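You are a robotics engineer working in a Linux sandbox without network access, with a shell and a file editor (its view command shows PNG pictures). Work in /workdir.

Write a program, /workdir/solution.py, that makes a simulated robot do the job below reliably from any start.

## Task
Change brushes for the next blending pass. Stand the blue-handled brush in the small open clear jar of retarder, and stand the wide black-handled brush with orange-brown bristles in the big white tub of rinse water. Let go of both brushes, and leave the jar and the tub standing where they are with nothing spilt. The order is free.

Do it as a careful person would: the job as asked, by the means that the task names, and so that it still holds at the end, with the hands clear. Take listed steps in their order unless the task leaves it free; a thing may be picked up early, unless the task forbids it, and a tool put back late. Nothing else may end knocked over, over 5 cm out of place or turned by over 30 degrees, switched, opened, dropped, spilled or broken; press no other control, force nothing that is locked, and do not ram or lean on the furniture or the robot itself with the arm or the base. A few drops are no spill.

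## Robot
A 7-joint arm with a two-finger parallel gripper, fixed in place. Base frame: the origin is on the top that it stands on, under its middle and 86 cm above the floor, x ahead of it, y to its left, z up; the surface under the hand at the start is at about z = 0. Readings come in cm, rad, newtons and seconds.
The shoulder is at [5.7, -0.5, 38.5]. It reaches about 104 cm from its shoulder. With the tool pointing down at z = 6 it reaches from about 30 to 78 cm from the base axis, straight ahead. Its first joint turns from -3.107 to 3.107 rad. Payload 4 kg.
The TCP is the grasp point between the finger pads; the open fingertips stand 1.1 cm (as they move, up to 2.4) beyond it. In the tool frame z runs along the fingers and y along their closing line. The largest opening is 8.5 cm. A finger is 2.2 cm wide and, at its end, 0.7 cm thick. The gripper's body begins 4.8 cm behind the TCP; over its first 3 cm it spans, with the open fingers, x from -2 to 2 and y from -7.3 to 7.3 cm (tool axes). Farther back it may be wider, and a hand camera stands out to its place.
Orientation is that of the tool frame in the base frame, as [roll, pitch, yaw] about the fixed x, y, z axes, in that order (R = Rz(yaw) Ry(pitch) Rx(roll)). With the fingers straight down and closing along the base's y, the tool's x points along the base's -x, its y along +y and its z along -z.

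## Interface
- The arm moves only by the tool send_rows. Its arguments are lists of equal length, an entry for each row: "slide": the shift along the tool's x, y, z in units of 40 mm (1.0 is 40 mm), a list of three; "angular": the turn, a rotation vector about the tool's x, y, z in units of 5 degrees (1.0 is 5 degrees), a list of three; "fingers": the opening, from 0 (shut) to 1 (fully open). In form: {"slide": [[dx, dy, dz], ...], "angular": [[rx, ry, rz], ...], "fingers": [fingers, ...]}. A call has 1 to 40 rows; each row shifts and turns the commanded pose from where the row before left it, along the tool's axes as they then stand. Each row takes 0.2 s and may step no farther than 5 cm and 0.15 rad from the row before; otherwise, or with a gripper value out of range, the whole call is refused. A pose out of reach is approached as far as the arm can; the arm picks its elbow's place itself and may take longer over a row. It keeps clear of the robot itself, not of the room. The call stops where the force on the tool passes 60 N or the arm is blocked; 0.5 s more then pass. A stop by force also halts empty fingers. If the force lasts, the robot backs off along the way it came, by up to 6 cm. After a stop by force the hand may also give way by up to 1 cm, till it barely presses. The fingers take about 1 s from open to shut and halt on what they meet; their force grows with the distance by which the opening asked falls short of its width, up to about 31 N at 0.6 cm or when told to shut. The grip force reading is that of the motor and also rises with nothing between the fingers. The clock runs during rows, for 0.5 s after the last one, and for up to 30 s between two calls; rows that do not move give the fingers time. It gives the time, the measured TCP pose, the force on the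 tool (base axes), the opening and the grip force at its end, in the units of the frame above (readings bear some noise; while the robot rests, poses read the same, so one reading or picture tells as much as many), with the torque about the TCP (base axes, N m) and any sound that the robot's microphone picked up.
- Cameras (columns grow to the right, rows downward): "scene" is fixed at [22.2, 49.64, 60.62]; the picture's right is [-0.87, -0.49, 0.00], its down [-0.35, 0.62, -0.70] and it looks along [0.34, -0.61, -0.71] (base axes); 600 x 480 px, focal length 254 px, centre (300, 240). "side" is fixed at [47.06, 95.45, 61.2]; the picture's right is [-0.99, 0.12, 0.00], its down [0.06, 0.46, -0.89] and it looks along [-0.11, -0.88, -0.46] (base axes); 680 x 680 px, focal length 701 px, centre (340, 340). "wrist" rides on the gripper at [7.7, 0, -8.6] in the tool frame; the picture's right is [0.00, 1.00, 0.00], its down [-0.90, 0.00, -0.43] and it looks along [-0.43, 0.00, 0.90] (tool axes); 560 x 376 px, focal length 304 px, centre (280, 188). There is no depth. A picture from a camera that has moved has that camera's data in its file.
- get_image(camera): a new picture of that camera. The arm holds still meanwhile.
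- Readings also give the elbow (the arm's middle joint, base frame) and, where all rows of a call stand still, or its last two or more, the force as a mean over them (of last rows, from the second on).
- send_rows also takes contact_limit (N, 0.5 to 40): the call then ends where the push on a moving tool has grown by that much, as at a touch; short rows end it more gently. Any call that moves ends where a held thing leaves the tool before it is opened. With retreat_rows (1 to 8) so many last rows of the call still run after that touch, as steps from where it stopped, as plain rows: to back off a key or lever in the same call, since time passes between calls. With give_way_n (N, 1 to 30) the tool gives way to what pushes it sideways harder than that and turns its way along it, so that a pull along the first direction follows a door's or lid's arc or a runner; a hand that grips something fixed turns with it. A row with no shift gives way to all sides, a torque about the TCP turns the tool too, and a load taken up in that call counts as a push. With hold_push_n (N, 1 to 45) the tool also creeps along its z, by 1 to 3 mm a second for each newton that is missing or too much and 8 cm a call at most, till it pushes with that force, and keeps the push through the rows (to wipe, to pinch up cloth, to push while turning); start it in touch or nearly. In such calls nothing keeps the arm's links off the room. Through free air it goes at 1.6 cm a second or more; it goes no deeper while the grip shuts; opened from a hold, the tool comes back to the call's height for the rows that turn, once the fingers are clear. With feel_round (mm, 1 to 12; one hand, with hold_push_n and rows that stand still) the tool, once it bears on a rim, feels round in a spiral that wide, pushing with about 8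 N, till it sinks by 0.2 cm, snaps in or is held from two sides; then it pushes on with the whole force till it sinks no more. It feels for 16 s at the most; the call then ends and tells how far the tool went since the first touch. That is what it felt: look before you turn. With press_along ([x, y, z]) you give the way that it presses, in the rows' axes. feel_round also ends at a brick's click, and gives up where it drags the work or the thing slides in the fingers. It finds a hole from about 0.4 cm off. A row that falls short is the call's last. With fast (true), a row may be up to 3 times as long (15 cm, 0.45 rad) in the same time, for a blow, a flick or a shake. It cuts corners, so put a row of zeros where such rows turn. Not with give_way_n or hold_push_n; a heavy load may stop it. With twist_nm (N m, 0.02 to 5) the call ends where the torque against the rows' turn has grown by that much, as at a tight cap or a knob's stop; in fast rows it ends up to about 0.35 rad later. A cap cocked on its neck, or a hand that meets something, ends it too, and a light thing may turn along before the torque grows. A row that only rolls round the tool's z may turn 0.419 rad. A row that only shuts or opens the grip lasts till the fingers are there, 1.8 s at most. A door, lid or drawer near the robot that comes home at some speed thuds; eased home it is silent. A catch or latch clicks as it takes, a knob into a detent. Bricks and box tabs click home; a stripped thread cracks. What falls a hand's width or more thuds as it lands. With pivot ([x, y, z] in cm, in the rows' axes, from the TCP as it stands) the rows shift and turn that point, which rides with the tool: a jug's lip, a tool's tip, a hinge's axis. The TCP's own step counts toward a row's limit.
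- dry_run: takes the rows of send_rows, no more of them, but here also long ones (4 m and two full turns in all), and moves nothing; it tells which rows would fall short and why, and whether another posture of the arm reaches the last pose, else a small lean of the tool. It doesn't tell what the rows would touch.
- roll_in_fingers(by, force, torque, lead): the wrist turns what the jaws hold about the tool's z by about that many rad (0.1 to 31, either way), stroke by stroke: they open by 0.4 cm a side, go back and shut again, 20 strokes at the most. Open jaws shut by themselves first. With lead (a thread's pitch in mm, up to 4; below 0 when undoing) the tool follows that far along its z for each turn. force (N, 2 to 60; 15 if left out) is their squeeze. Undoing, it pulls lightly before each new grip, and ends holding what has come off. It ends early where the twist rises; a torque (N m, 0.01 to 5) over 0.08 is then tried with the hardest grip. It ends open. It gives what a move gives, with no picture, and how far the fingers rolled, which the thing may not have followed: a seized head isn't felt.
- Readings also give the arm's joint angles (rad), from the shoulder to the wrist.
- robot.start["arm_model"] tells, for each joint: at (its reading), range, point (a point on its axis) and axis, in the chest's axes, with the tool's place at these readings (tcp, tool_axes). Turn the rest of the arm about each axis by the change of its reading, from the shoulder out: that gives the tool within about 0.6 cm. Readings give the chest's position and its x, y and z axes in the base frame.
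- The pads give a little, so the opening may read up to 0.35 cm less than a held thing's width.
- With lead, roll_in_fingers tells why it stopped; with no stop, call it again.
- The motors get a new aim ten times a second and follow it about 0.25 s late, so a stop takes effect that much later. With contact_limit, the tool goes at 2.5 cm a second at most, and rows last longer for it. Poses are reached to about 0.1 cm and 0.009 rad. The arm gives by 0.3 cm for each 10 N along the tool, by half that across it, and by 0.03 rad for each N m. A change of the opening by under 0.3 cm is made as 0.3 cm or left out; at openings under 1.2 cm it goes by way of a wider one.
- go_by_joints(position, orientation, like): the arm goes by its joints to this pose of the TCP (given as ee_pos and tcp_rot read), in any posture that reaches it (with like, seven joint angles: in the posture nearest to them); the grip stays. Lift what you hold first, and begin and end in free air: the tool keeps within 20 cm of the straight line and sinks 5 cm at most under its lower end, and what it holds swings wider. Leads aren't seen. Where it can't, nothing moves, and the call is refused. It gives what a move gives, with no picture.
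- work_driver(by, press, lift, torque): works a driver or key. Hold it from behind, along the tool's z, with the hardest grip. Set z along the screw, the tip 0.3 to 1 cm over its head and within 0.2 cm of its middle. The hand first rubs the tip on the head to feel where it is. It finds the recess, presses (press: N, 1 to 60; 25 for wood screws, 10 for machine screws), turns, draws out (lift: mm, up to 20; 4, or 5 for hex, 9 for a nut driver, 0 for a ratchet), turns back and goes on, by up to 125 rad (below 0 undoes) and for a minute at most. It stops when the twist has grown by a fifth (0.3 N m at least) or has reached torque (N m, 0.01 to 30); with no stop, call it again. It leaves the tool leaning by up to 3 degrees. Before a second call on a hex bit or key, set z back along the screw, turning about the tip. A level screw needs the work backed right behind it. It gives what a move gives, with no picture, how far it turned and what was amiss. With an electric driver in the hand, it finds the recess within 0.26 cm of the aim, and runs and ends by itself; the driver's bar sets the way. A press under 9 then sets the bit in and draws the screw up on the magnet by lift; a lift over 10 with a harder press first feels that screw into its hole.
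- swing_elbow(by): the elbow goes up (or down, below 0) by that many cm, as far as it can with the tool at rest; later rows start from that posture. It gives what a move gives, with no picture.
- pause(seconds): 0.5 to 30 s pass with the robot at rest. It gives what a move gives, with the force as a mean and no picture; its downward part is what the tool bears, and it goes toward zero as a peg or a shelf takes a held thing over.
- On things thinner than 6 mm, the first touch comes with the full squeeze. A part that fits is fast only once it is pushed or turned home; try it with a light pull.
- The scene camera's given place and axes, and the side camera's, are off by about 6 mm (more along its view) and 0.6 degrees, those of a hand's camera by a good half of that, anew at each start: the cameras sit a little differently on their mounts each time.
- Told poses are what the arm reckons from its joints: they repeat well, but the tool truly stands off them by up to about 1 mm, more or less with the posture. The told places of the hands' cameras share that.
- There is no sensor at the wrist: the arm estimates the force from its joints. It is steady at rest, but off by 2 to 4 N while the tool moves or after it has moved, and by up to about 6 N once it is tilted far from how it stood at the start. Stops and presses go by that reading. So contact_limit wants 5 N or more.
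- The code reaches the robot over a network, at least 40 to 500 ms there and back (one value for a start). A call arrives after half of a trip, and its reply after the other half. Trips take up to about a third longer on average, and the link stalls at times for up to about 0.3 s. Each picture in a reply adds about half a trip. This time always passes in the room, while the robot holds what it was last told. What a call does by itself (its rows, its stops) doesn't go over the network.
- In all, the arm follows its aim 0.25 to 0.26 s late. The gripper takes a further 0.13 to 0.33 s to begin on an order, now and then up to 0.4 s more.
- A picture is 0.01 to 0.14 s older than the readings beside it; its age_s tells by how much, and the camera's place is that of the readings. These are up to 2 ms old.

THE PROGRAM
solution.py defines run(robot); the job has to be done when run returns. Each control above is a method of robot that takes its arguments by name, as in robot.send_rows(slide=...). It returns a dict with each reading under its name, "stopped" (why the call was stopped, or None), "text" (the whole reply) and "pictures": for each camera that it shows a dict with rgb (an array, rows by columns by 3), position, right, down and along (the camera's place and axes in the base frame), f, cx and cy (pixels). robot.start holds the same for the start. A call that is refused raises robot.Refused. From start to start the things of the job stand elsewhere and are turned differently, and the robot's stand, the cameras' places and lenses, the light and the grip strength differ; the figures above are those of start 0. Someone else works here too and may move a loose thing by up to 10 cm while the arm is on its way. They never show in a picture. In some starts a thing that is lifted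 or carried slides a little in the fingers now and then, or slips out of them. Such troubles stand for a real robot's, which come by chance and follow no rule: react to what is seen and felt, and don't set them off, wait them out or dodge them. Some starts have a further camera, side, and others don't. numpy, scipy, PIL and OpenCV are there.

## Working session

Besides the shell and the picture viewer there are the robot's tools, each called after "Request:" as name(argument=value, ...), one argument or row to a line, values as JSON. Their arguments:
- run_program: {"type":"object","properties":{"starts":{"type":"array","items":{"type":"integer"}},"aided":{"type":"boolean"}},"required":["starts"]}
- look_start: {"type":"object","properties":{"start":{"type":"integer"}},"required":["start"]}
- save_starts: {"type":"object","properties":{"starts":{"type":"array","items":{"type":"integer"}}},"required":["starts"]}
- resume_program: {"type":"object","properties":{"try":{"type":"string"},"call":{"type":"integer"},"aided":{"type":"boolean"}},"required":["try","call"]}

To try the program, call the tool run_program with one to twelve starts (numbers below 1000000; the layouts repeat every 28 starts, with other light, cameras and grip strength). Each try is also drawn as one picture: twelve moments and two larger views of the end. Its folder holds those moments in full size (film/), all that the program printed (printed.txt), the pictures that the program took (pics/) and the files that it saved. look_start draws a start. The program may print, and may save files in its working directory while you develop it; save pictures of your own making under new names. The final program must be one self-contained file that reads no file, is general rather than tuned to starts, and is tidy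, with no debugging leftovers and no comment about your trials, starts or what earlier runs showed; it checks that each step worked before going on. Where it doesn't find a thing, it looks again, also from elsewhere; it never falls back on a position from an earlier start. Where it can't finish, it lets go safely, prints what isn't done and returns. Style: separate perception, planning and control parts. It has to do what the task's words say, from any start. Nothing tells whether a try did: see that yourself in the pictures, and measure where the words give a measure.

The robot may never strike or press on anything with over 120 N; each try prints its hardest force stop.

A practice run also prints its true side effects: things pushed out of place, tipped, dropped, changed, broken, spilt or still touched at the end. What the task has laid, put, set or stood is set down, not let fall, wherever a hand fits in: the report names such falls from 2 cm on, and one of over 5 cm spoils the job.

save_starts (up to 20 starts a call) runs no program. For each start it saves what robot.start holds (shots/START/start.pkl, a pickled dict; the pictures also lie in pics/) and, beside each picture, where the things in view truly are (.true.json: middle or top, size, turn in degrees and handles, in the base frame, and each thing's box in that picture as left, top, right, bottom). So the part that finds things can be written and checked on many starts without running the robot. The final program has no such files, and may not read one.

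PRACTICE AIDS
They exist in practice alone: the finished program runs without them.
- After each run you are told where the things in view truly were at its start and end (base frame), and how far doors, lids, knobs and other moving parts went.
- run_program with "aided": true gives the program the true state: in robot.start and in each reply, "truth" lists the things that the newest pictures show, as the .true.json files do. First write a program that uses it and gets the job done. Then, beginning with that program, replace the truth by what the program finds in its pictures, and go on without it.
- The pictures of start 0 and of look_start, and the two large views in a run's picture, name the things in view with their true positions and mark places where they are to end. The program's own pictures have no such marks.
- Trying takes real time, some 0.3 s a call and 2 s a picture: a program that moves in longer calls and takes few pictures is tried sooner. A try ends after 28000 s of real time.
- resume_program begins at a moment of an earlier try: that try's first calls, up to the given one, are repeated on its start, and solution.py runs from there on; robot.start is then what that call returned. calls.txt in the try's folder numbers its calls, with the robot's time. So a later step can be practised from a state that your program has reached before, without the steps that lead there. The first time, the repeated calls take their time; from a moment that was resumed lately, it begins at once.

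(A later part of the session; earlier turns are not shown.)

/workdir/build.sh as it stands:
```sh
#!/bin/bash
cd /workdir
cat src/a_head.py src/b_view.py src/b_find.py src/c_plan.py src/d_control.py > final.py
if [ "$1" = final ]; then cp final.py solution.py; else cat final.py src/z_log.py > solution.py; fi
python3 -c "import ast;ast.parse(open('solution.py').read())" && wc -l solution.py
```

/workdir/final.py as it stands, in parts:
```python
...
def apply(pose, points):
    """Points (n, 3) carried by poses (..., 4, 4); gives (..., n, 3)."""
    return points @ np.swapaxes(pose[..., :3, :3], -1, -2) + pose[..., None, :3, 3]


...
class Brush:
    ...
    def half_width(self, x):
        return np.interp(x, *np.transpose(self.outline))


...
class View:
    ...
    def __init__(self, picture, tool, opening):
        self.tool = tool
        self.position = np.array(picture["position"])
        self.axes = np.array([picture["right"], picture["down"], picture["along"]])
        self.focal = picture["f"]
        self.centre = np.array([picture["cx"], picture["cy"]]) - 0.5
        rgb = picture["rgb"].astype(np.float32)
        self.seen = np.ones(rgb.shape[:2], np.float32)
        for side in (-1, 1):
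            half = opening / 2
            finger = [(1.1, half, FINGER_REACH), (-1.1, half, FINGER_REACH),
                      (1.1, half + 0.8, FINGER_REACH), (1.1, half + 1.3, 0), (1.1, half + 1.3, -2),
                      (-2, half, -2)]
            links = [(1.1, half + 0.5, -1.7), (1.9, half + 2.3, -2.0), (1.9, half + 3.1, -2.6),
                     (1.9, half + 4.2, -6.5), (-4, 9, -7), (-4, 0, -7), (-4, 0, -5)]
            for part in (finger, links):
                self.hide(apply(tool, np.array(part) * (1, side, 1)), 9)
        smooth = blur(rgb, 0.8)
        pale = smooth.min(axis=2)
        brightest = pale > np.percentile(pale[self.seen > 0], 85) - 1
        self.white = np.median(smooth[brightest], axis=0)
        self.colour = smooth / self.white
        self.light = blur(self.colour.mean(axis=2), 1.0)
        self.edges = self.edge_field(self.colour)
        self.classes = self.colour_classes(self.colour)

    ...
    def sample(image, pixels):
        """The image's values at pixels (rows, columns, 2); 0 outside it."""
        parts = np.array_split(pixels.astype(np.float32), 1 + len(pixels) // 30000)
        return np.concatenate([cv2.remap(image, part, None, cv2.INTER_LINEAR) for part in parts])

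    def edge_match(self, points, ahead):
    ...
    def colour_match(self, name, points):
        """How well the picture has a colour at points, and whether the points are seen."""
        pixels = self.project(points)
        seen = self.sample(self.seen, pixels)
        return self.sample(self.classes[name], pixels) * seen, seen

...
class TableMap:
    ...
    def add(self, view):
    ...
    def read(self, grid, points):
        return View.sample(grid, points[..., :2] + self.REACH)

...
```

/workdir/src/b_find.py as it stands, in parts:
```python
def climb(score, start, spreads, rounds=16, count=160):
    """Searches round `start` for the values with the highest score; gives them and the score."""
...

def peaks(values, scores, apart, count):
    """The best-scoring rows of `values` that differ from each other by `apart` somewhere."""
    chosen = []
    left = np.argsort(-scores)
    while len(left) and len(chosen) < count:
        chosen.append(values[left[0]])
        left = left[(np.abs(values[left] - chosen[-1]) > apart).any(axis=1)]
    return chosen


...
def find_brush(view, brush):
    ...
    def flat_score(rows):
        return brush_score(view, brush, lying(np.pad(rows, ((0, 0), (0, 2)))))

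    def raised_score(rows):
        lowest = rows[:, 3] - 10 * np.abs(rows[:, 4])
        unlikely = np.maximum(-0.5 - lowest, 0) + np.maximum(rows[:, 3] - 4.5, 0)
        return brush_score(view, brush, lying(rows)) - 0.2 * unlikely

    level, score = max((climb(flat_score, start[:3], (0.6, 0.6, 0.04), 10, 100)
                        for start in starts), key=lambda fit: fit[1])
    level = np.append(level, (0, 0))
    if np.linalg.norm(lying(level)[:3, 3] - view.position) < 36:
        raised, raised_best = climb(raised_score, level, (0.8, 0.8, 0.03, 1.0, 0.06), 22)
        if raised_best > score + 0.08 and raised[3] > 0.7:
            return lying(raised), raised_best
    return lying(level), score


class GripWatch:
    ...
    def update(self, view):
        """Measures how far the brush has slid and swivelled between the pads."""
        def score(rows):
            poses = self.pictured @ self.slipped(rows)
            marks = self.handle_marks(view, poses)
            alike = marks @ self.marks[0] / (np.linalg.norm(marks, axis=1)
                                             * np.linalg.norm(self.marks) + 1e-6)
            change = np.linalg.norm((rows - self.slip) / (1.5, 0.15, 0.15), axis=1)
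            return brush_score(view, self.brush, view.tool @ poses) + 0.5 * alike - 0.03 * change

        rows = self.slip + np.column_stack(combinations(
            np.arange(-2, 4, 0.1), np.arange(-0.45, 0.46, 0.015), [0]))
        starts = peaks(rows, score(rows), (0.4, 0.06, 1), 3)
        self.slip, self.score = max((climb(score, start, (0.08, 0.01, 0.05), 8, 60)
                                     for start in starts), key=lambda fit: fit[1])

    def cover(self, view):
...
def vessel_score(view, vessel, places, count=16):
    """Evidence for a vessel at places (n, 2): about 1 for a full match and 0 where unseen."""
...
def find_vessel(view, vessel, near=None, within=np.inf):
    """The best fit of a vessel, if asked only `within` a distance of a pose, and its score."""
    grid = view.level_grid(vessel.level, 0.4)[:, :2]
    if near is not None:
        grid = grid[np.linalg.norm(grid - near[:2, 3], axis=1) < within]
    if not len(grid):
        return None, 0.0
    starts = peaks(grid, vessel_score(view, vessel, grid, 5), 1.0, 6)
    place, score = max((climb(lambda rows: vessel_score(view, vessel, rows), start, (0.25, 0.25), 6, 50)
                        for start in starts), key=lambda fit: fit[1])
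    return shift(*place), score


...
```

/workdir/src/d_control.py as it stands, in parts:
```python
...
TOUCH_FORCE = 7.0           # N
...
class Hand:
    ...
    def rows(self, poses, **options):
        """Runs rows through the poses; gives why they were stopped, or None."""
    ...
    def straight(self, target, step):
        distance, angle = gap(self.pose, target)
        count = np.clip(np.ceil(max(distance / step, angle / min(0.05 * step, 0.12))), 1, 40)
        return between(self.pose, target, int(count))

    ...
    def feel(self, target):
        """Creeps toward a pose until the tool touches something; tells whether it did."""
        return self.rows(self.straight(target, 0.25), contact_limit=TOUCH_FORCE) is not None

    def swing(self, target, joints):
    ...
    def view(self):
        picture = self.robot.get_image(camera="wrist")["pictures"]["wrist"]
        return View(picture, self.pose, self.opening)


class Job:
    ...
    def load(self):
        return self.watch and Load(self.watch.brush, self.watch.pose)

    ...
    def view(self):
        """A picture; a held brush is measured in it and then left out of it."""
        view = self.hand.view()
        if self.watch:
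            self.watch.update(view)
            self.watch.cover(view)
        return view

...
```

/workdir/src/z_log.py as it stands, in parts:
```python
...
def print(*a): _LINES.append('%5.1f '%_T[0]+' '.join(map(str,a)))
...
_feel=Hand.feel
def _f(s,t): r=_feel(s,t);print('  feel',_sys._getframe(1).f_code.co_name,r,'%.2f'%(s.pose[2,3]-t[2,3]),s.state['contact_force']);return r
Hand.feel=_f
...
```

View /workdir/runs/009_start27/film.png

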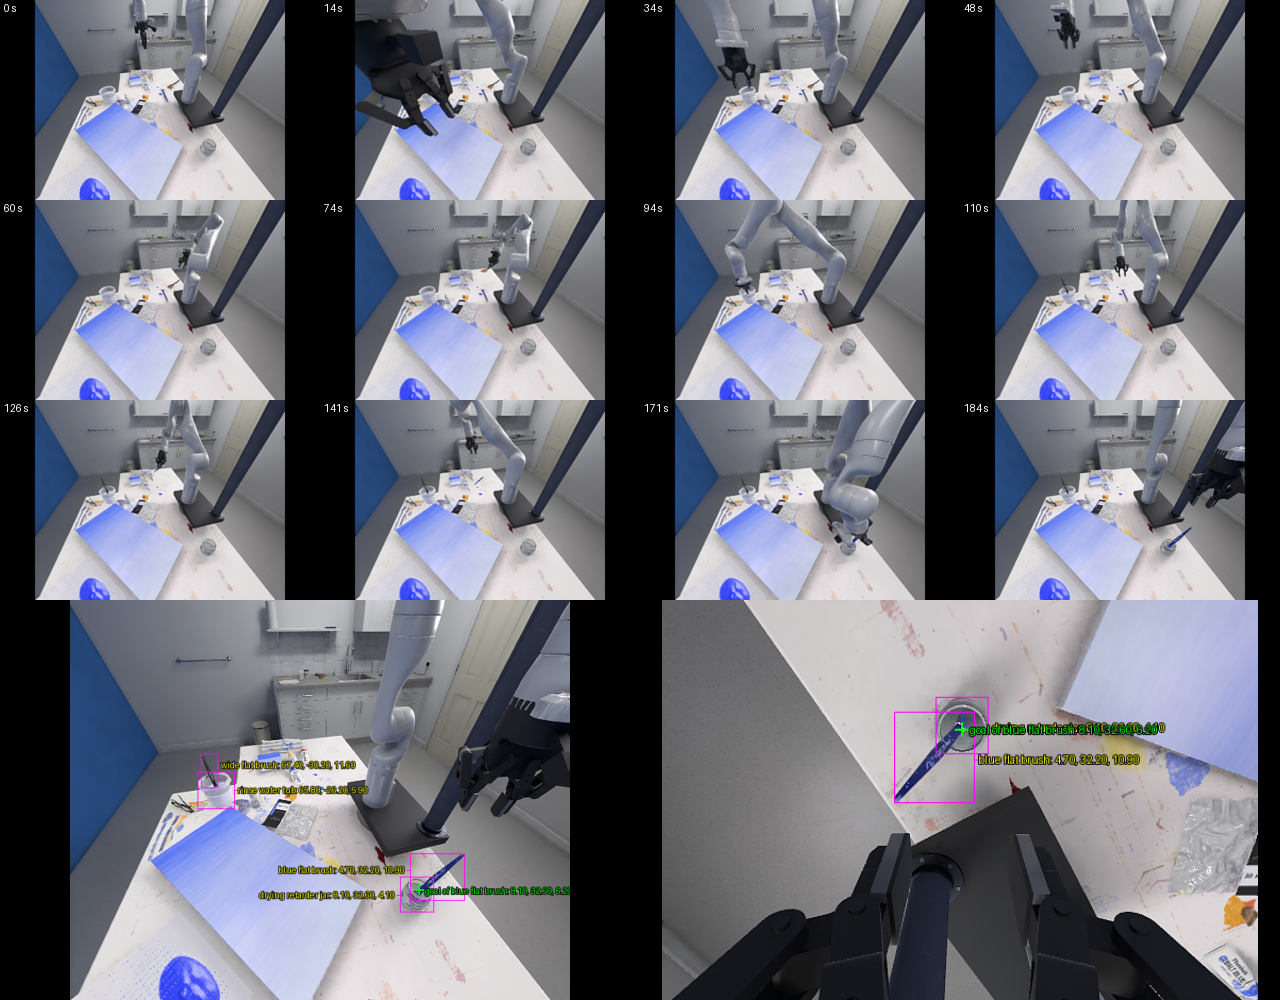

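```bash
cd /workdir && for s in 19 25 26 27; do echo == $s; cat runs/009_start$s/notes.txt | cut -c1-130 | grep -v "aim_at_brush.* 1\.[0-9][0-9] \[" ; echo; done
```

```text
== 19
 18.1   #1 search blue brush 0.59 [54.23, -0.31, 0.6] err [-0.45, 0.2, 0.0] -0.8
 21.1   #2 search wide brush 0.77 [37.67, -7.13, 0.6] err [-0.31, 0.04, 0.0] -0.3
 21.1   #2 search blue brush 1.09 [54.25, -0.51, 0.6] err [-0.27, 0.11, 0.0] -0.4
 21.1   #2 search retarder jar 0.58 [86.51, -13.36, 0.0] err [-0.49, 0.64, 0.0] 0.0
 24.5   #3 search wide brush 1.15 [37.84, -7.36, 0.6] err [-0.19, 0.29, 0.0] -0.8
 24.5   #3 search blue brush 1.07 [54.44, -0.87, 0.6] err [0.14, 0.08, 0.0] -0.4
 24.5   #3 search retarder jar 1.01 [86.58, -14.22, 0.0] err [-0.42, -0.22, 0.0] 0.0
 28.0   #4 search wide brush 1.10 [37.9, -7.66, 0.6] err [0.05, 0.47, 0.0] -0.9
 28.0   #4 search blue brush 0.74 [54.27, -1.49, 0.6] err [0.57, -0.4, 0.0] 1.2
 32.6   #5 inspect retarder jar 1.07 [87.02, -13.82, 0.0] err [0.02, 0.18, 0.0] 0.0
 37.0   #6 search rinse tub 1.00 [32.12, -67.96, 0.0] err [-0.08, 0.54, 0.0] 0.0
 39.8   #7 search rinse tub 0.53 [32.09, -68.62, 0.0] err [-0.11, -0.12, 0.0] 0.0
 43.5   #8 inspect rinse tub 1.20 [32.22, -68.62, 0.0] err [0.02, -0.12, 0.0] 0.0
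 56.0    TRUTH moved wide flat brush [37.3, -7.4, 0.6] [30.7, -7.2, 0.6] -116.0 -93.0
 56.0   #10 aim_at_brush wide brush 0.81 [32.22, -7.25, 0.6] err [-0.03, 1.52, 0.0] -6.6
 61.1 Setback: the wide brush is not where it was seen.
 63.1   #11 inspect wide brush 1.24 [30.48, -7.27, 0.6] err [0.08, -0.22, 0.0] -0.7
 74.2   feel pick True 0.42 [1.0, 0.3, -0.3]
 77.3   #14 pick held 0.81 slip [0.0, 0.0, 0.0] tip err [-0.19, 0.2, -0.0]
 83.7    STOP go_by_joints the held thing left the tool; the commanded pose is now the measured o ['heard: thud'] [32.92, -8.74, 1
 87.1 The wide brush slipped out.
 89.3   #15 inspect wide brush 1.21 [32.62, -9.72, 0.6] err [0.24, -0.32, 0.0] -0.8
 95.1   #17 aim_at_brush wide brush 0.96 [32.7, -9.97, 0.6] err [0.45, -0.15, 0.0] -0.8
100.2   feel pick True 0.43 [-0.1, -0.8, -0.4]
103.3   #18 pick held 0.77 slip [0.0, 0.0, 0.0] tip err [-0.23, 0.16, 0.0]
105.7    STOP send_rows stopped in row 4: the held thing left the tool; the commanded pose is  [] [33.3, -8.53, 5.65]
110.9 The wide brush slipped out.
113.8   #19 inspect wide brush 1.23 [32.84, -9.48, 0.6] err [0.29, -0.27, 0.0] -0.9
120.2   #21 aim_at_brush wide brush 0.97 [32.92, -9.68, 0.6] err [0.45, -0.13, 0.0] -0.9
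125.4   feel pick True 0.42 [-0.5, 0.7, 1.1]
128.5   #22 pick held 0.77 slip [0.0, 0.0, 0.0] tip err [-0.19, 0.21, -0.0]
130.7    STOP send_rows stopped in row 4: the held thing left the tool; the commanded pose is  [] [33.58, -8.2, 5.68]
136.1 The wide brush slipped out.
138.3   #23 inspect wide brush 1.24 [32.8, -9.14, 0.6] err [0.27, -0.33, 0.0] -0.8
144.1   #25 aim_at_brush wide brush 0.98 [32.92, -9.36, 0.6] err [0.44, -0.13, 0.0] -0.9
149.3   feel pick True 0.43 [-1.5, 1.4, -1.3]
152.2   #26 pick held 0.77 slip [0.0, 0.0, 0.0] tip err [-0.23, 0.17, 0.0]
163.6   #27 aim_bristles held 0.98 slip [0.02, -0.0, 0.0] tip err [-0.31, 0.25, 0.0]
163.6   #27 aim_bristles rinse tub 0.84 [32.2, -68.35, 0.0] err [-0.0, 0.15, 0.0] 0.0
168.2   #28 aim_bristles held 1.00 slip [0.04, 0.0, 0.0] tip err [-0.32, 0.29, -0.07]
177.9   feel stand False 0.06 [1.1, 0.0, 0.5]
177.9   #29 stand rinse tub 0.46 [32.0, -68.63, 0.0] err [-0.2, -0.13, 0.0] 0.0
190.9   #30 seen_standing rinse tub 1.07 [32.17, -68.74, 0.0] err [-0.03, -0.24, 0.0] 0.0
190.9   standing 0.70
190.9 The wide brush stands in the rinse tub.
204.3   #32 aim_at_brush blue brush 0.96 [54.08, -0.78, 0.6] err [-0.13, -0.18, 0.0] -0.5
209.4   feel pick True 0.41 [-0.9, -0.5, 1.1]
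212.3   #33 pick held 0.75 slip [0.0, 0.0, 0.0] tip err [0.12, 0.32, 0.0]
221.7   #34 aim_bristles held 0.81 slip [0.11, -0.01, 0.02] tip err [-0.03, 0.42, -0.36]
221.7   #34 aim_bristles retarder jar 0.75 [87.64, -13.74, 0.0] err [0.64, 0.26, 0.0] 0.0
226.1   #35 aim_bristles held 0.75 slip [0.75, 0.0, 0.03] tip err [0.03, 0.08, -0.34]
236.3   feel stand False -0.01 [-0.4, -1.4, 0.6]
236.3   #36 stand retarder jar 0.60 [86.39, -13.84, 0.0] err [-0.61, 0.16, 0.0] 0.0
251.6   #37 seen_standing retarder jar 0.83 [87.07, -13.88, 0.0] err [0.07, 0.12, 0.0] 0.0
251.6   standing 0.70
251.6 The blue brush stands in the retarder jar.

== 25
  4.0   #0 search wide brush 0.80 [34.66, 15.63, 0.6] err [0.08, 0.02, 0.0] 0.5
  4.0   #0 search blue brush 0.98 [58.22, 55.96, 0.6] err [0.13, 0.06, 0.0] -0.3
  4.0   #0 search retarder jar 0.87 [49.92, 42.89, 0.0] err [-0.08, 0.09, 0.0] 0.0
  7.2   #1 search wide brush 1.11 [34.78, 15.48, 0.6] err [0.09, 0.22, 0.0] -0.2
  7.2   #1 search blue brush 0.87 [58.2, 55.64, 0.6] err [0.44, 0.12, 0.0] 0.7
  7.2   #1 search retarder jar 1.08 [49.99, 42.21, 0.0] err [-0.01, -0.59, 0.0] 0.0
 10.5   #2 search wide brush 0.93 [34.97, 15.36, 0.6] err [0.04, 0.43, 0.0] -0.2
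 13.8   #3 search wide brush 0.96 [35.04, 15.21, 0.6] err [0.09, 0.59, 0.0] -0.2
 13.8   #3 search rinse tub 0.99 [73.51, -24.66, 0.0] err [0.01, -0.06, 0.0] 0.0
 17.1   #4 search wide brush 0.64 [34.83, 15.19, 0.6] err [0.25, 0.47, 0.0] -0.4
 17.1   #4 search retarder jar 0.63 [48.86, -40.87, 0.0] err [-1.14, -83.67, 0.0] 0.0
 21.2   #5 inspect rinse tub 1.09 [73.52, -24.56, 0.0] err [0.02, 0.04, 0.0] 0.0
 25.0   #6 inspect retarder jar 1.17 [49.8, 42.98, 0.0] err [-0.2, 0.18, 0.0] 0.0
 39.8   #8 aim_at_brush wide brush 0.94 [34.66, 15.61, 0.6] err [0.09, 0.04, 0.0] -0.4
 44.5   feel pick True 0.39 [-1.8, -2.9, 1.4]
 47.5   #9 pick held 0.77 slip [0.0, 0.0, 0.0] tip err [-0.04, -0.15, -0.0]
 51.2    STOP send_rows stopped in row 6: the held thing left the tool; the commanded pose is  ['heard: thud'] [35.78, 16.69, 17.0
 54.5 The wide brush slipped out.
 56.5   #10 inspect wide brush 1.09 [34.32, 15.41, 0.6] err [-0.02, -0.13, 0.0] -0.7
 62.2   #12 aim_at_brush wide brush 0.94 [34.45, 15.13, 0.6] err [0.08, 0.16, 0.0] -1.8
 67.1   feel pick True 0.41 [-1.6, -2.9, 0.7]
 70.0   #13 pick held 0.77 slip [0.0, 0.0, 0.0] tip err [-0.04, -0.35, 0.0]
 79.7   #14 aim_bristles held 1.02 slip [0.02, -0.01, -0.0] tip err [-0.15, -0.2, -0.12]
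 79.7   #14 aim_bristles rinse tub 0.85 [73.56, -24.52, 0.0] err [0.06, 0.08, 0.0] 0.0
 84.0   #15 aim_bristles held 1.01 slip [0.07, -0.01, 0.01] tip err [-0.17, -0.17, -0.22]
 93.4   feel stand False 0.03 [-0.2, -2.8, 1.4]
 93.4   #16 stand rinse tub 0.53 [73.63, -24.58, 0.0] err [0.13, 0.02, 0.0] 0.0
103.6   #17 seen_standing rinse tub 1.11 [73.57, -24.55, 0.0] err [0.07, 0.05, 0.0] 0.0
103.6   standing 0.70
103.6 The wide brush stands in the rinse tub.
124.1   feel pick False 0.30 [-2.8, -2.0, 4.6]
127.1   #20 pick held 0.66 slip [0.0, 0.0, 0.0] tip err [0.11, 0.06, -0.0]
129.5    STOP send_rows stopped in row 1: the held thing left the tool; the commanded pose is  [] [57.86, 55.15, 5.84]
137.1 The blue brush slipped out.
140.5   #21 seen_standing retarder jar 1.02 [49.88, 42.41, 0.0] err [-0.12, -0.39, 0.0] 0.0
140.5   standing -0.13
142.7   #22 seen_standing retarder jar 0.90 [49.86, 42.65, 0.0] err [-0.14, -0.15, 0.0] 0.0
142.7   standing -0.12
147.0   #23 seen_standing retarder jar 1.06 [49.99, 42.58, 0.0] err [-0.01, -0.22, 0.0] 0.0
147.0   standing -0.12
149.2   #24 inspect retarder jar 1.15 [49.9, 43.01, 0.0] err [-0.1, 0.21, 0.0] 0.0
151.2   #25 inspect blue brush 1.00 [58.19, 56.48, 0.6] err [-0.01, 0.09, 0.0] 0.5
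161.5   feel pick True 0.33 [0.1, -1.6, 3.5]
164.5   #28 pick held 0.62 slip [0.0, 0.0, 0.0] tip err [0.26, 0.14, -0.0]
174.0   #29 lay_down held 1.10 slip [0.01, -0.04, -0.05] tip err [0.32, -0.0, -0.76]
180.4   feel set_down True 0.43 [-0.3, -1.8, 2.9]
202.3   #31 aim_at_brush blue brush 0.99 [45.73, 24.5, 0.6] err [-0.12, -0.01, 0.0] -0.1
207.1   feel pick True 0.41 [-2.1, -2.4, 1.2]
210.0   #32 pick held 0.72 slip [0.0, 0.0, 0.0] tip err [0.13, 0.1, -0.0]
218.8   #33 aim_bristles held 1.21 slip [0.37, 0.03, 0.0] tip err [0.04, 0.15, -0.14]
218.8   #33 aim_bristles retarder jar 0.73 [50.17, 42.27, 0.0] err [0.17, -0.53, 0.0] 0.0
222.8   #34 aim_bristles held 1.24 slip [0.71, 0.04, -0.0] tip err [0.07, 0.07, -0.21]
230.5   feel stand False -0.02 [-1.0, 0.3, 2.9]
230.5   #35 stand retarder jar 0.61 [49.9, 42.33, 0.0] err [-0.1, -0.47, 0.0] 0.0
240.7   #36 seen_standing retarder jar 0.86 [50.16, 42.97, 0.0] err [0.16, 0.17, 0.0] 0.0
240.7   standing 0.70
240.7 The blue brush stands in the retarder jar.

== 26
  5.2   #0 search wide brush 0.66 [39.32, 17.92, 0.6] err [0.31, -0.08, 0.0] 0.6
  5.2   #0 search blue brush 0.87 [54.41, 46.37, 0.6] err [-0.11, -0.03, 0.0] 0.8
  5.2   #0 search retarder jar 1.08 [42.91, 38.83, 0.0] err [-0.19, 0.13, 0.0] 0.0
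  8.7   #1 search wide brush 1.13 [39.27, 17.78, 0.6] err [0.22, -0.2, 0.0] 0.2
  8.7   #1 search blue brush 1.13 [54.45, 46.28, 0.6] err [-0.2, 0.02, 0.0] 1.0
  8.7   #1 search retarder jar 1.00 [43.01, 39.23, 0.0] err [-0.09, 0.53, 0.0] 0.0
 12.7   #2 search wide brush 0.98 [39.29, 17.52, 0.6] err [0.16, -0.45, 0.0] 0.6
 16.4   #3 search wide brush 0.60 [39.28, 17.46, 0.6] err [0.13, -0.51, 0.0] 1.0
 16.4   #3 search rinse tub 0.95 [76.29, -16.84, 0.0] err [0.39, -0.14, 0.0] 0.0
 20.3   #4 search retarder jar 0.67 [50.23, -40.03, 0.0] err [7.13, -78.73, 0.0] 0.0
 25.3   #5 inspect rinse tub 1.16 [75.58, -16.56, 0.0] err [-0.32, 0.14, 0.0] 0.0
 29.2   #6 inspect retarder jar 1.17 [42.99, 38.85, 0.0] err [-0.11, 0.15, 0.0] 0.0
 35.7   #7 aim_at_brush wide brush 0.97 [38.96, 17.89, 0.6] err [-0.04, 0.01, 0.0] 0.6
 39.0   #8 aim_at_brush wide brush 0.80 [39.0, 17.93, 0.6] err [0.01, 0.03, 0.0] 0.5
 45.0   feel pick True 0.39 [-1.0, 0.0, 1.7]
 48.3   #9 pick held 0.67 slip [0.0, 0.0, 0.0] tip err [0.03, -0.09, -0.0]
 56.1   #10 lay_down held 1.07 slip [-0.0, 0.0, 0.04] tip err [-0.05, -0.15, -0.1]
 63.5   feel set_down True 0.41 [-1.8, 0.1, 1.8]
 83.2   #12 aim_at_brush wide brush 0.97 [54.02, 20.74, 0.6] err [0.24, 0.05, 0.0] 0.4
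 88.9   feel pick True 0.46 [2.6, -0.6, 2.4]
 92.1   #13 pick held 0.82 slip [0.0, 0.0, 0.0] tip err [-0.18, 0.24, 0.0]
102.4   #14 aim_bristles held 1.26 slip [-0.07, -0.0, 0.0] tip err [-0.14, 0.16, -0.07]
102.4   #14 aim_bristles rinse tub 0.73 [75.93, -16.7, 0.0] err [0.03, 0.0, 0.0] 0.0
107.3   #15 aim_bristles held 1.32 slip [-0.04, -0.0, 0.0] tip err [-0.05, 0.3, -0.06]
117.8   feel stand False 0.11 [-0.1, -0.1, 1.9]
117.8   #16 stand rinse tub 0.50 [76.4, -16.69, 0.0] err [0.5, 0.01, 0.0] 0.0
131.6   #17 seen_standing rinse tub 0.98 [76.01, -16.66, 0.0] err [0.11, 0.04, 0.0] 0.0
131.6   standing 0.70
131.6 The wide brush stands in the rinse tub.
156.9   feel pick False 0.41 [-1.5, -1.2, 5.5]
160.2   #21 pick held 0.67 slip [0.0, 0.0, 0.0] tip err [0.11, 0.1, 0.0]
167.5   #22 lay_down held 1.06 slip [0.06, -0.01, 0.0] tip err [0.07, 0.07, -0.36]
174.9   feel set_down True 0.42 [-0.1, 0.4, 1.4]
193.2   feel pick False 0.42 [1.4, -1.5, 8.0]
196.4   #25 pick held 0.78 slip [0.0, 0.0, 0.0] tip err [0.07, 0.09, 0.0]
211.0   #26 aim_bristles held 0.73 slip [-0.03, 0.01, -0.01] tip err [0.11, 0.02, -0.14]
211.0   #26 aim_bristles retarder jar 0.77 [43.23, 38.31, 0.0] err [0.13, -0.39, 0.0] 0.0
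215.8   #27 aim_bristles held 0.89 slip [0.02, 0.0, -0.0] tip err [0.05, -0.03, -0.22]
224.6   feel stand False 0.05 [0.0, 0.2, 2.5]
224.6   #28 stand retarder jar 0.59 [42.8, 39.31, 0.0] err [-0.3, 0.61, 0.0] 0.0
235.5   #29 seen_standing retarder jar 0.85 [43.07, 39.13, 0.0] err [-0.03, 0.43, 0.0] 0.0
235.5   standing 0.70
235.5 The blue brush stands in the retarder jar.

== 27
 14.4   #0 search retarder jar 0.96 [8.45, 33.22, 0.0] err [0.35, 0.62, 0.0] 0.0
 17.5   #1 search blue brush 0.70 [17.29, -19.29, 0.6] err [-0.72, 0.18, 0.0] 2.0
 17.5   #1 search retarder jar 0.70 [8.9, 32.81, 0.0] err [0.8, 0.21, 0.0] 0.0
 20.9   #2 search blue brush 0.54 [17.65, -18.55, 0.6] err [-1.46, 0.52, 0.0] 2.7
 23.9   #3 search rinse tub 0.98 [65.36, -25.86, 0.0] err [-0.44, 0.34, 0.0] 0.0
 23.9   #3 search blue brush 0.64 [17.79, -18.73, 0.6] err [-1.29, 0.66, 0.0] 2.5
 26.9   #4 search rinse tub 0.85 [65.75, -26.12, 0.0] err [-0.05, 0.08, 0.0] 0.0
 26.9   #4 search blue brush 0.82 [17.64, -19.54, 0.6] err [-0.47, 0.53, 0.0] 0.1
 31.6   #5 inspect rinse tub 1.12 [66.01, -26.13, 0.0] err [0.21, 0.07, 0.0] 0.0
 37.0   #6 inspect retarder jar 1.07 [7.81, 32.63, 0.0] err [-0.29, 0.03, 0.0] 0.0
 54.7   #13 search wide brush 0.74 [-0.64, -39.35, 0.6] err [0.43, -0.37, 0.0] -0.2
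 57.5   #14 inspect wide brush 1.19 [-0.86, -39.26, 0.6] err [0.3, -0.16, 0.0] -0.8
 67.0   feel pick True 0.42 [0.3, 1.9, 2.1]
 69.8   #17 pick held 0.81 slip [0.0, 0.0, 0.0] tip err [-0.35, 0.17, -0.0]
 81.0   #18 aim_bristles held 0.73 slip [0.02, 0.0, -0.0] tip err [-0.3, 0.06, 0.01]
 81.0   #18 aim_bristles rinse tub 0.67 [66.09, -25.69, 0.0] err [0.29, 0.51, 0.0] 0.0
 85.0   #19 aim_bristles held 0.89 slip [0.03, 0.01, -0.0] tip err [-0.34, 0.06, 0.01]
 93.9   feel stand False 0.22 [1.3, 0.7, 0.9]
 93.9   #20 stand rinse tub 0.34 [65.97, -25.92, 0.0] err [0.17, 0.28, 0.0] 0.0
103.4   #21 seen_standing rinse tub 1.10 [66.1, -26.06, 0.0] err [0.3, 0.14, 0.0] 0.0
103.4   standing 0.53
103.4 The wide brush stands in the rinse tub.
110.0   #22 aim_at_brush blue brush 0.89 [17.05, -20.03, 0.6] err [0.03, -0.05, 0.0] -0.3
112.5   #23 aim_at_brush blue brush 0.86 [17.13, -20.01, 0.6] err [0.01, 0.03, 0.0] -0.3
116.9   feel pick True 0.42 [0.4, 2.1, -0.7]
119.6   #24 pick held 0.74 slip [0.0, 0.0, 0.0] tip err [0.05, 0.12, 0.0]
125.8   #25 lay_down held 1.11 slip [-0.09, 0.0, -0.02] tip err [0.22, 0.22, -0.27]
132.1   feel set_down True 0.38 [-1.1, 1.3, 2.7]
146.3   #27 aim_at_brush blue brush 0.98 [16.96, -47.5, 0.6] err [0.03, -0.03, 0.0] -0.1
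150.7   feel pick True 0.46 [1.9, 0.9, -0.8]
153.3   #28 pick held 0.69 slip [0.0, 0.0, 0.0] tip err [-0.03, 0.04, -0.0]
164.1   #29 aim_bristles held 0.90 slip [0.12, 0.04, 0.05] tip err [-0.17, 0.08, 0.29]
164.1   #29 aim_bristles retarder jar 0.81 [9.09, 32.15, 0.0] err [0.99, -0.45, 0.0] 0.0
167.8   #30 aim_bristles held 1.00 slip [0.11, 0.04, 0.06] tip err [-0.14, 0.08, 0.15]
175.2   feel stand False -0.11 [-0.4, 0.7, 1.5]
175.2   #31 stand retarder jar 0.55 [8.66, 32.66, 0.0] err [0.56, 0.06, 0.0] 0.0
184.3   #32 seen_standing retarder jar 0.89 [8.25, 32.47, 0.0] err [0.15, -0.13, 0.0] 0.0
184.3   standing 0.70
184.3 The blue brush stands in the retarder jar.
```

```bash
cd /workdir && python3 - <<'E'
import pickle,numpy as np
for s in range(40):
    d=pickle.load(open(f'shots/{s}/start.pkl','rb'))
    P=d['pictures']
    out=[np.round(P[c]['position']).tolist() for c in ('scene','side') if c in P]
    vis=''
    if 'side' in P:
        p=P['side'];v=np.array(P['scene']['position'])-p['position'];z=v@p['along']
        vis=(round(p['cx']+p['f']*(v@p['right'])/z),round(p['cy']+p['f']*(v@p['down'])/z),round(z))
    print(s,out,vis)
E
```

```text
0 [[22.0, 50.0, 61.0], [47.0, 95.0, 61.0]] (647, -12, 43)
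1 [[5.0, 65.0, 77.0], [110.0, 133.0, 66.0]] (959, -149, 96)
2 [[22.0, -65.0, 61.0], [90.0, 99.0, 56.0]] (254, -35, 155)
3 [[5.0, 65.0, 61.0], [-4.0, 84.0, 49.0]] (429, -294, 15)
4 [[5.0, 50.0, 77.0], [104.0, 137.0, 48.0]] (784, -135, 110)
5 [[5.0, -64.0, 61.0], [114.0, -60.0, 64.0]] (-476, 61, 62)
6 [[5.0, 50.0, 77.0], [85.0, -74.0, 38.0]] (284, -76, 137)
7 [[5.0, 65.0, 77.0], [35.0, 111.0, 46.0]] (1021, -390, 28)
8 [[40.0, -65.0, 77.0], [136.0, -34.0, 45.0]] (-425, -169, 57)
9 [[5.0, 65.0, 61.0], [146.0, 28.0, 53.0]] (545, 119, 129)
10 [[5.0, -65.0, 77.0], [87.0, -77.0, 46.0]] (-987, -545, 37)
11 [[5.0, 50.0, 61.0], [134.0, -34.0, 57.0]] (389, 50, 139)
12 [[22.0, 50.0, 61.0], [12.0, 90.0, 45.0]] (463, -70, 34)
13 [[5.0, -65.0, 61.0], [71.0, 120.0, 54.0]] (407, -17, 172)
14 [[5.0, 50.0, 77.0], [125.0, -40.0, 59.0]] (449, -129, 125)
15 [[5.0, 65.0, 61.0], [22.0, 86.0, 51.0]] (1787, -640, 10)
16 [[40.0, 65.0, 61.0], [17.0, 102.0, 43.0]] (215, -53, 36)
17 [[22.0, -64.0, 61.0], [105.0, 102.0, 53.0]] (259, -32, 165)
18 [[22.0, -64.0, 61.0], [26.0, -72.0, 48.0]] (-1064, -3474, 2)
19 [[40.0, -50.0, 76.0], [69.0, 55.0, 53.0]] (351, -33, 89)
20 [[5.0, 50.0, 61.0], [135.0, -41.0, 40.0]] (433, 105, 151)
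21 [[40.0, -50.0, 77.0], [63.0, 106.0, 53.0]] (301, -126, 132)
22 [[22.0, 50.0, 77.0], [-32.0, 45.0, 41.0]] (17, -422, 37)
23 [[5.0, 65.0, 61.0], [-15.0, 77.0, 55.0]] (251, 6, 20)
24 [[5.0, 50.0, 61.0], [90.0, 93.0, 36.0]] (1054, -164, 70)
25 [[22.0, -64.0, 61.0], [94.0, 99.0, 65.0]] (295, -50, 153)
26 [[5.0, 65.0, 61.0], [-28.0, 49.0, 44.0]] (-542, -439, 19)
27 [[40.0, 50.0, 61.0], [111.0, 56.0, 53.0]] (636, 126, 58)
28 [[22.0, -65.0, 61.0], [112.0, -63.0, 37.0]] (-765, -202, 56)
29 [[22.0, 65.0, 77.0], [120.0, -59.0, 52.0]] (434, -108, 137)
30 [[22.0, -65.0, 61.0], [128.0, -47.0, 57.0]] (-270, 69, 72)
31 [[5.0, 50.0, 77.0], [6.0, 92.0, 44.0]] (726, -590, 26)
32 [[22.0, 50.0, 61.0], [88.0, 106.0, 42.0]] (744, -138, 70)
33 [[5.0, 65.0, 61.0], [152.0, -74.0, 70.0]] (363, 68, 191)
34 [[5.0, 50.0, 77.0], [117.0, -47.0, 55.0]] (404, -45, 127)
35 [[5.0, 65.0, 77.0], [123.0, -64.0, 60.0]] (329, -35, 154)
36 [[22.0, -64.0, 61.0], [98.0, 98.0, 55.0]] (266, -41, 158)
37 [[5.0, 50.0, 77.0], [1.0, 96.0, 43.0]] (654, -362, 31)
38 [[22.0, -65.0, 61.0], [65.0, -75.0, 58.0]] (-1007, -151, 19)
39 [[5.0, 65.0, 77.0], [124.0, -50.0, 49.0]] (395, -33, 147)
```

```bash
cd /workdir && python3 - <<'E'
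import cv2,numpy as np,glob
ims=[]
for s,(u,v) in ((9,(545,119)),(20,(433,105)),(27,(636,126)),(11,(389,50))):
    f=glob.glob(f'shots/{s}/pics/*side.png')[0];im=cv2.imread(f)
    cv2.circle(im,(u,v),25,(0,0,255),2);ims.append(cv2.resize(im,(480,480)))
cv2.imwrite('v/a.png',np.vstack([np.hstack(ims[:2]),np.hstack(ims[2:])]))
E
```

```text
(no output)
```

View /workdir/v/a.png

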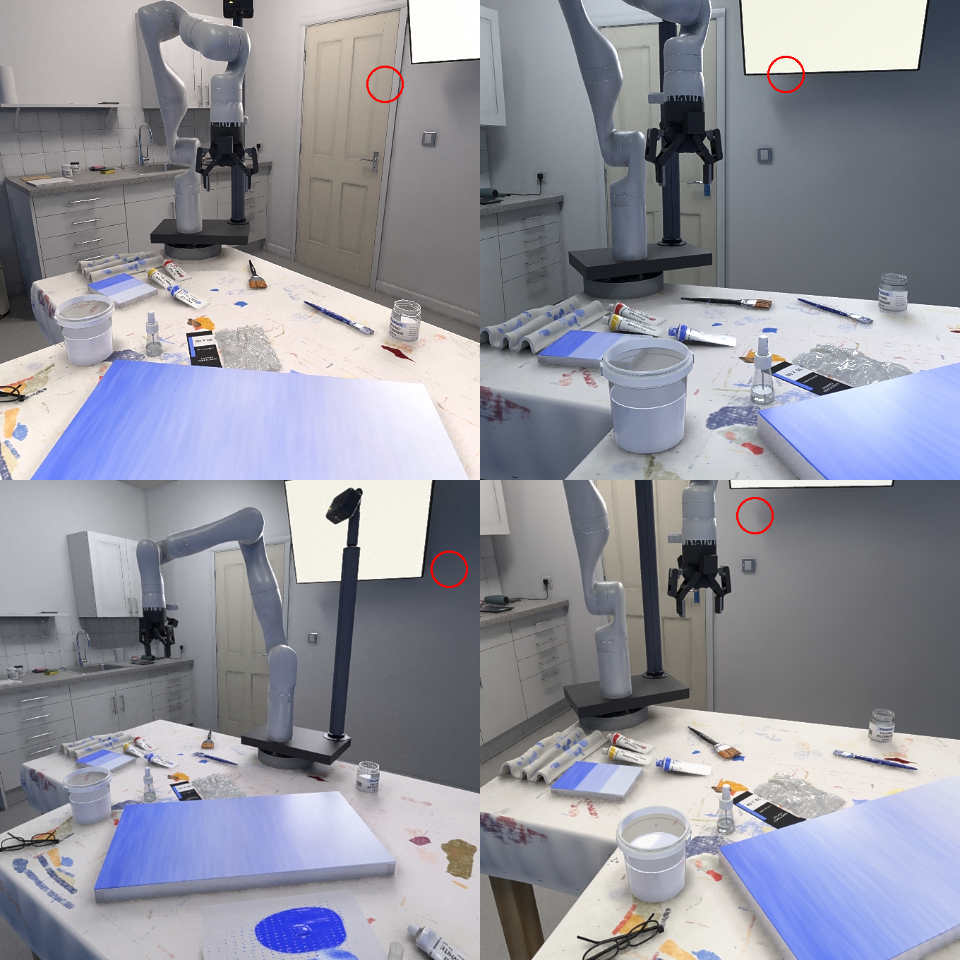

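```bash
cd /workdir && awk 'length>100{print FILENAME":"FNR": "length": "$0}' src/[a-d]_*.py | grep -v b_stub; python3 -m pyflakes final.py 2>&1 | head; python3 - <<'E'
import re,collections,ast
src=open('/workdir/final.py').read()
names=collections.Counter(re.findall(r'[A-Za-z_]\w*',src))
t=ast.parse(src)
for n in ast.walk(t):
    if isinstance(n,(ast.FunctionDef,ast.ClassDef)) and names[n.name]<2: print('unused def',n.name)
    if isinstance(n,ast.Assign):
        for x in n.targets:
            k=getattr(x,'id',None) or getattr(x,'attr',None)
            if k and names[k]<2: print('unused',k)
E
python3 - <<'E'
import pickle,numpy as np
from scipy.spatial.transform import Rotation as R
o=set()
for s in range(40):
    d=pickle.load(open(f'/workdir/shots/{s}/start.pkl','rb'));p=d['pictures']['wrist']
    M=R.from_euler('xyz',d['tcp_rot']).as_matrix()
    o.add((tuple(np.round(M.T@(np.array(p['position'])-d['ee_pos']),0)+0),tuple(np.round(M.T@p['along'],1)+0),round(p['f']),p['rgb'].shape))
print(o)
E
```

```text
src/b_find.py:38: 102:     beside = np.maximum(*(view.colour_match(colour, apply(poses, side))[0] for side in (left, right)))
src/b_find.py:197: 102:     return 1.5 * (match - 0.1 * seen).mean(axis=-1) + 0.4 * (liquid - 0.6 * liquid_seen).mean(axis=-1)
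src/b_find.py:208: 104:     place, score = max((climb(lambda rows: vessel_score(view, vessel, rows), start, (0.25, 0.25), 6, 50)
src/b_find.py:265: 104:         self.edge_distance = cv2.distanceTransform((top & (void == 0)).astype(np.uint8), cv2.DIST_L2, 5)
src/b_find.py:270: 103:         beyond = np.maximum(np.maximum(brush.tail - x, x - brush.tip), np.abs(y) - brush.half_width(x))
src/b_view.py:99: 102:         match = (field[..., 0] * (v * v - u * u) - 2 * field[..., 1] * u * v) / (u * u + v * v + 1e-9)
src/c_plan.py:213: 101:         """A sideways shift for lifting a brush clear of the stand and away from the table's edge."""
python3.13: No module named pyflakes
{((np.float64(8.0), np.float64(0.0), np.float64(-8.0)), (np.float64(-0.4), np.float64(0.0), np.float64(0.9)), 304, (376, 560, 3)), ((np.float64(8.0), np.float64(0.0), np.float64(-9.0)), (np.float64(-0.4), np.float64(0.0), np.float64(0.9)), 304, (376, 560, 3))}
```

```bash
cd /workdir && python3 - <<'E'
def sub(f,a,b):
    s=open(f).read();assert s.count(a)==1,(f,a,s.count(a));open(f,'w').write(s.replace(a,b))
F='src/b_find.py';V='src/b_view.py';P='src/c_plan.py';C='src/d_control.py'
sub(F,"""    beside = np.maximum(*(view.colour_match(colour, apply(poses, side))[0] for side in (left, right)))
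""","""    beside = np.maximum(view.colour_match(colour, apply(poses, left))[0],
                        view.colour_match(colour, apply(poses, right))[0])
""")
sub(F,"""    return 1.5 * (match - 0.1 * seen).mean(axis=-1) + 0.4 * (liquid - 0.6 * liquid_seen).mean(axis=-1)
""","""    return (1.5 * (match - 0.1 * seen).mean(axis=-1)
            + 0.4 * (liquid - 0.6 * liquid_seen).mean(axis=-1))
""")
sub(F,"""    starts = peaks(grid, vessel_score(view, vessel, grid, 5), 1.0, 6)
    place, score = max((climb(lambda rows: vessel_score(view, vessel, rows), start, (0.25, 0.25), 6, 50)
                        for start in starts), key=lambda fit: fit[1])
""","""    starts = peaks(grid, vessel_score(view, vessel, grid, 5), 1.0, 6)
    place, score = climb_from(lambda rows: vessel_score(view, vessel, rows),
                              starts, (0.25, 0.25), 6, 50)
""")
sub(F,"""    level, score = max((climb(flat_score, start[:3], (0.6, 0.6, 0.04), 10, 100)
                        for start in starts), key=lambda fit: fit[1])
""","""    level, score = climb_from(flat_score, np.array(starts)[:, :3], (0.6, 0.6, 0.04), 10, 100)
""")
sub(F,"""        self.slip, self.score = max((climb(score, start, (0.08, 0.01, 0.05), 8, 60)
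                                     for start in starts), key=lambda fit: fit[1])
""","""        self.slip, self.score = climb_from(score, starts, (0.08, 0.01, 0.05), 8, 60)
""")
sub(F,'''def peaks(values''','''def climb_from(score, starts, spreads, rounds, count):
    """The best result of climbs from several starting values."""
    return max((climb(score, start, spreads, rounds, count) for start in starts),
               key=lambda fit: fit[1])


def peaks(values''')
sub(F,"""        self.edge_distance = cv2.distanceTransform((top & (void == 0)).astype(np.uint8), cv2.DIST_L2, 5)
""","""        top &= void == 0
        self.edge_distance = cv2.distanceTransform(top.astype(np.uint8), cv2.DIST_L2, 5)
""")
sub(F,"""        beyond = np.maximum(np.maximum(brush.tail - x, x - brush.tip), np.abs(y) - brush.half_width(x))
""","""        beyond = np.max([brush.tail - x, x - brush.tip, np.abs(y) - brush.half_width(x)], axis=0)
""")
sub(V,"""        match = (field[..., 0] * (v * v - u * u) - 2 * field[..., 1] * u * v) / (u * u + v * v + 1e-9)
        return match * seen, seen
""","""        match = field[..., 0] * (v * v - u * u) - 2 * field[..., 1] * u * v
        return match / (u * u + v * v + 1e-9) * seen, seen
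""")
sub(V,"""        self.white = np.median(smooth[brightest], axis=0)
        self.colour = smooth / self.white
""","""        self.colour = smooth / (np.median(smooth[brightest], axis=0) + 1e-3)
""")
sub(V,'''0 outside it."""
''','''0 outside it."""
        if not pixels.size:
            return np.zeros(pixels.shape[:-1] + image.shape[2:])
''')
sub(P,'''"""A sideways shift for lifting a brush clear of the stand and away from the table's edge."""''',
 '''"""A sideways shift for lifting a brush clear of the stand and of the table's edge."""''')
sub(C,'''        """Creeps toward a pose until the tool touches something; tells whether it did."""
        return self.rows(self.straight(target, 0.25), contact_limit=TOUCH_FORCE) is not None
''','''        """Creeps toward a pose until the tool is there or touches something."""
        self.rows(self.straight(target, 0.25), contact_limit=TOUCH_FORCE)
''')
sub('src/z_log.py',"r=_feel(s,t);print","_feel(s,t);r=bool(s.state['stopped']);print")
E
./build.sh; awk 'length>100{print FILENAME":"FNR}' final.py; grep -n "white" e*.py show*.py | head -3
```

```text
1505 solution.py
```

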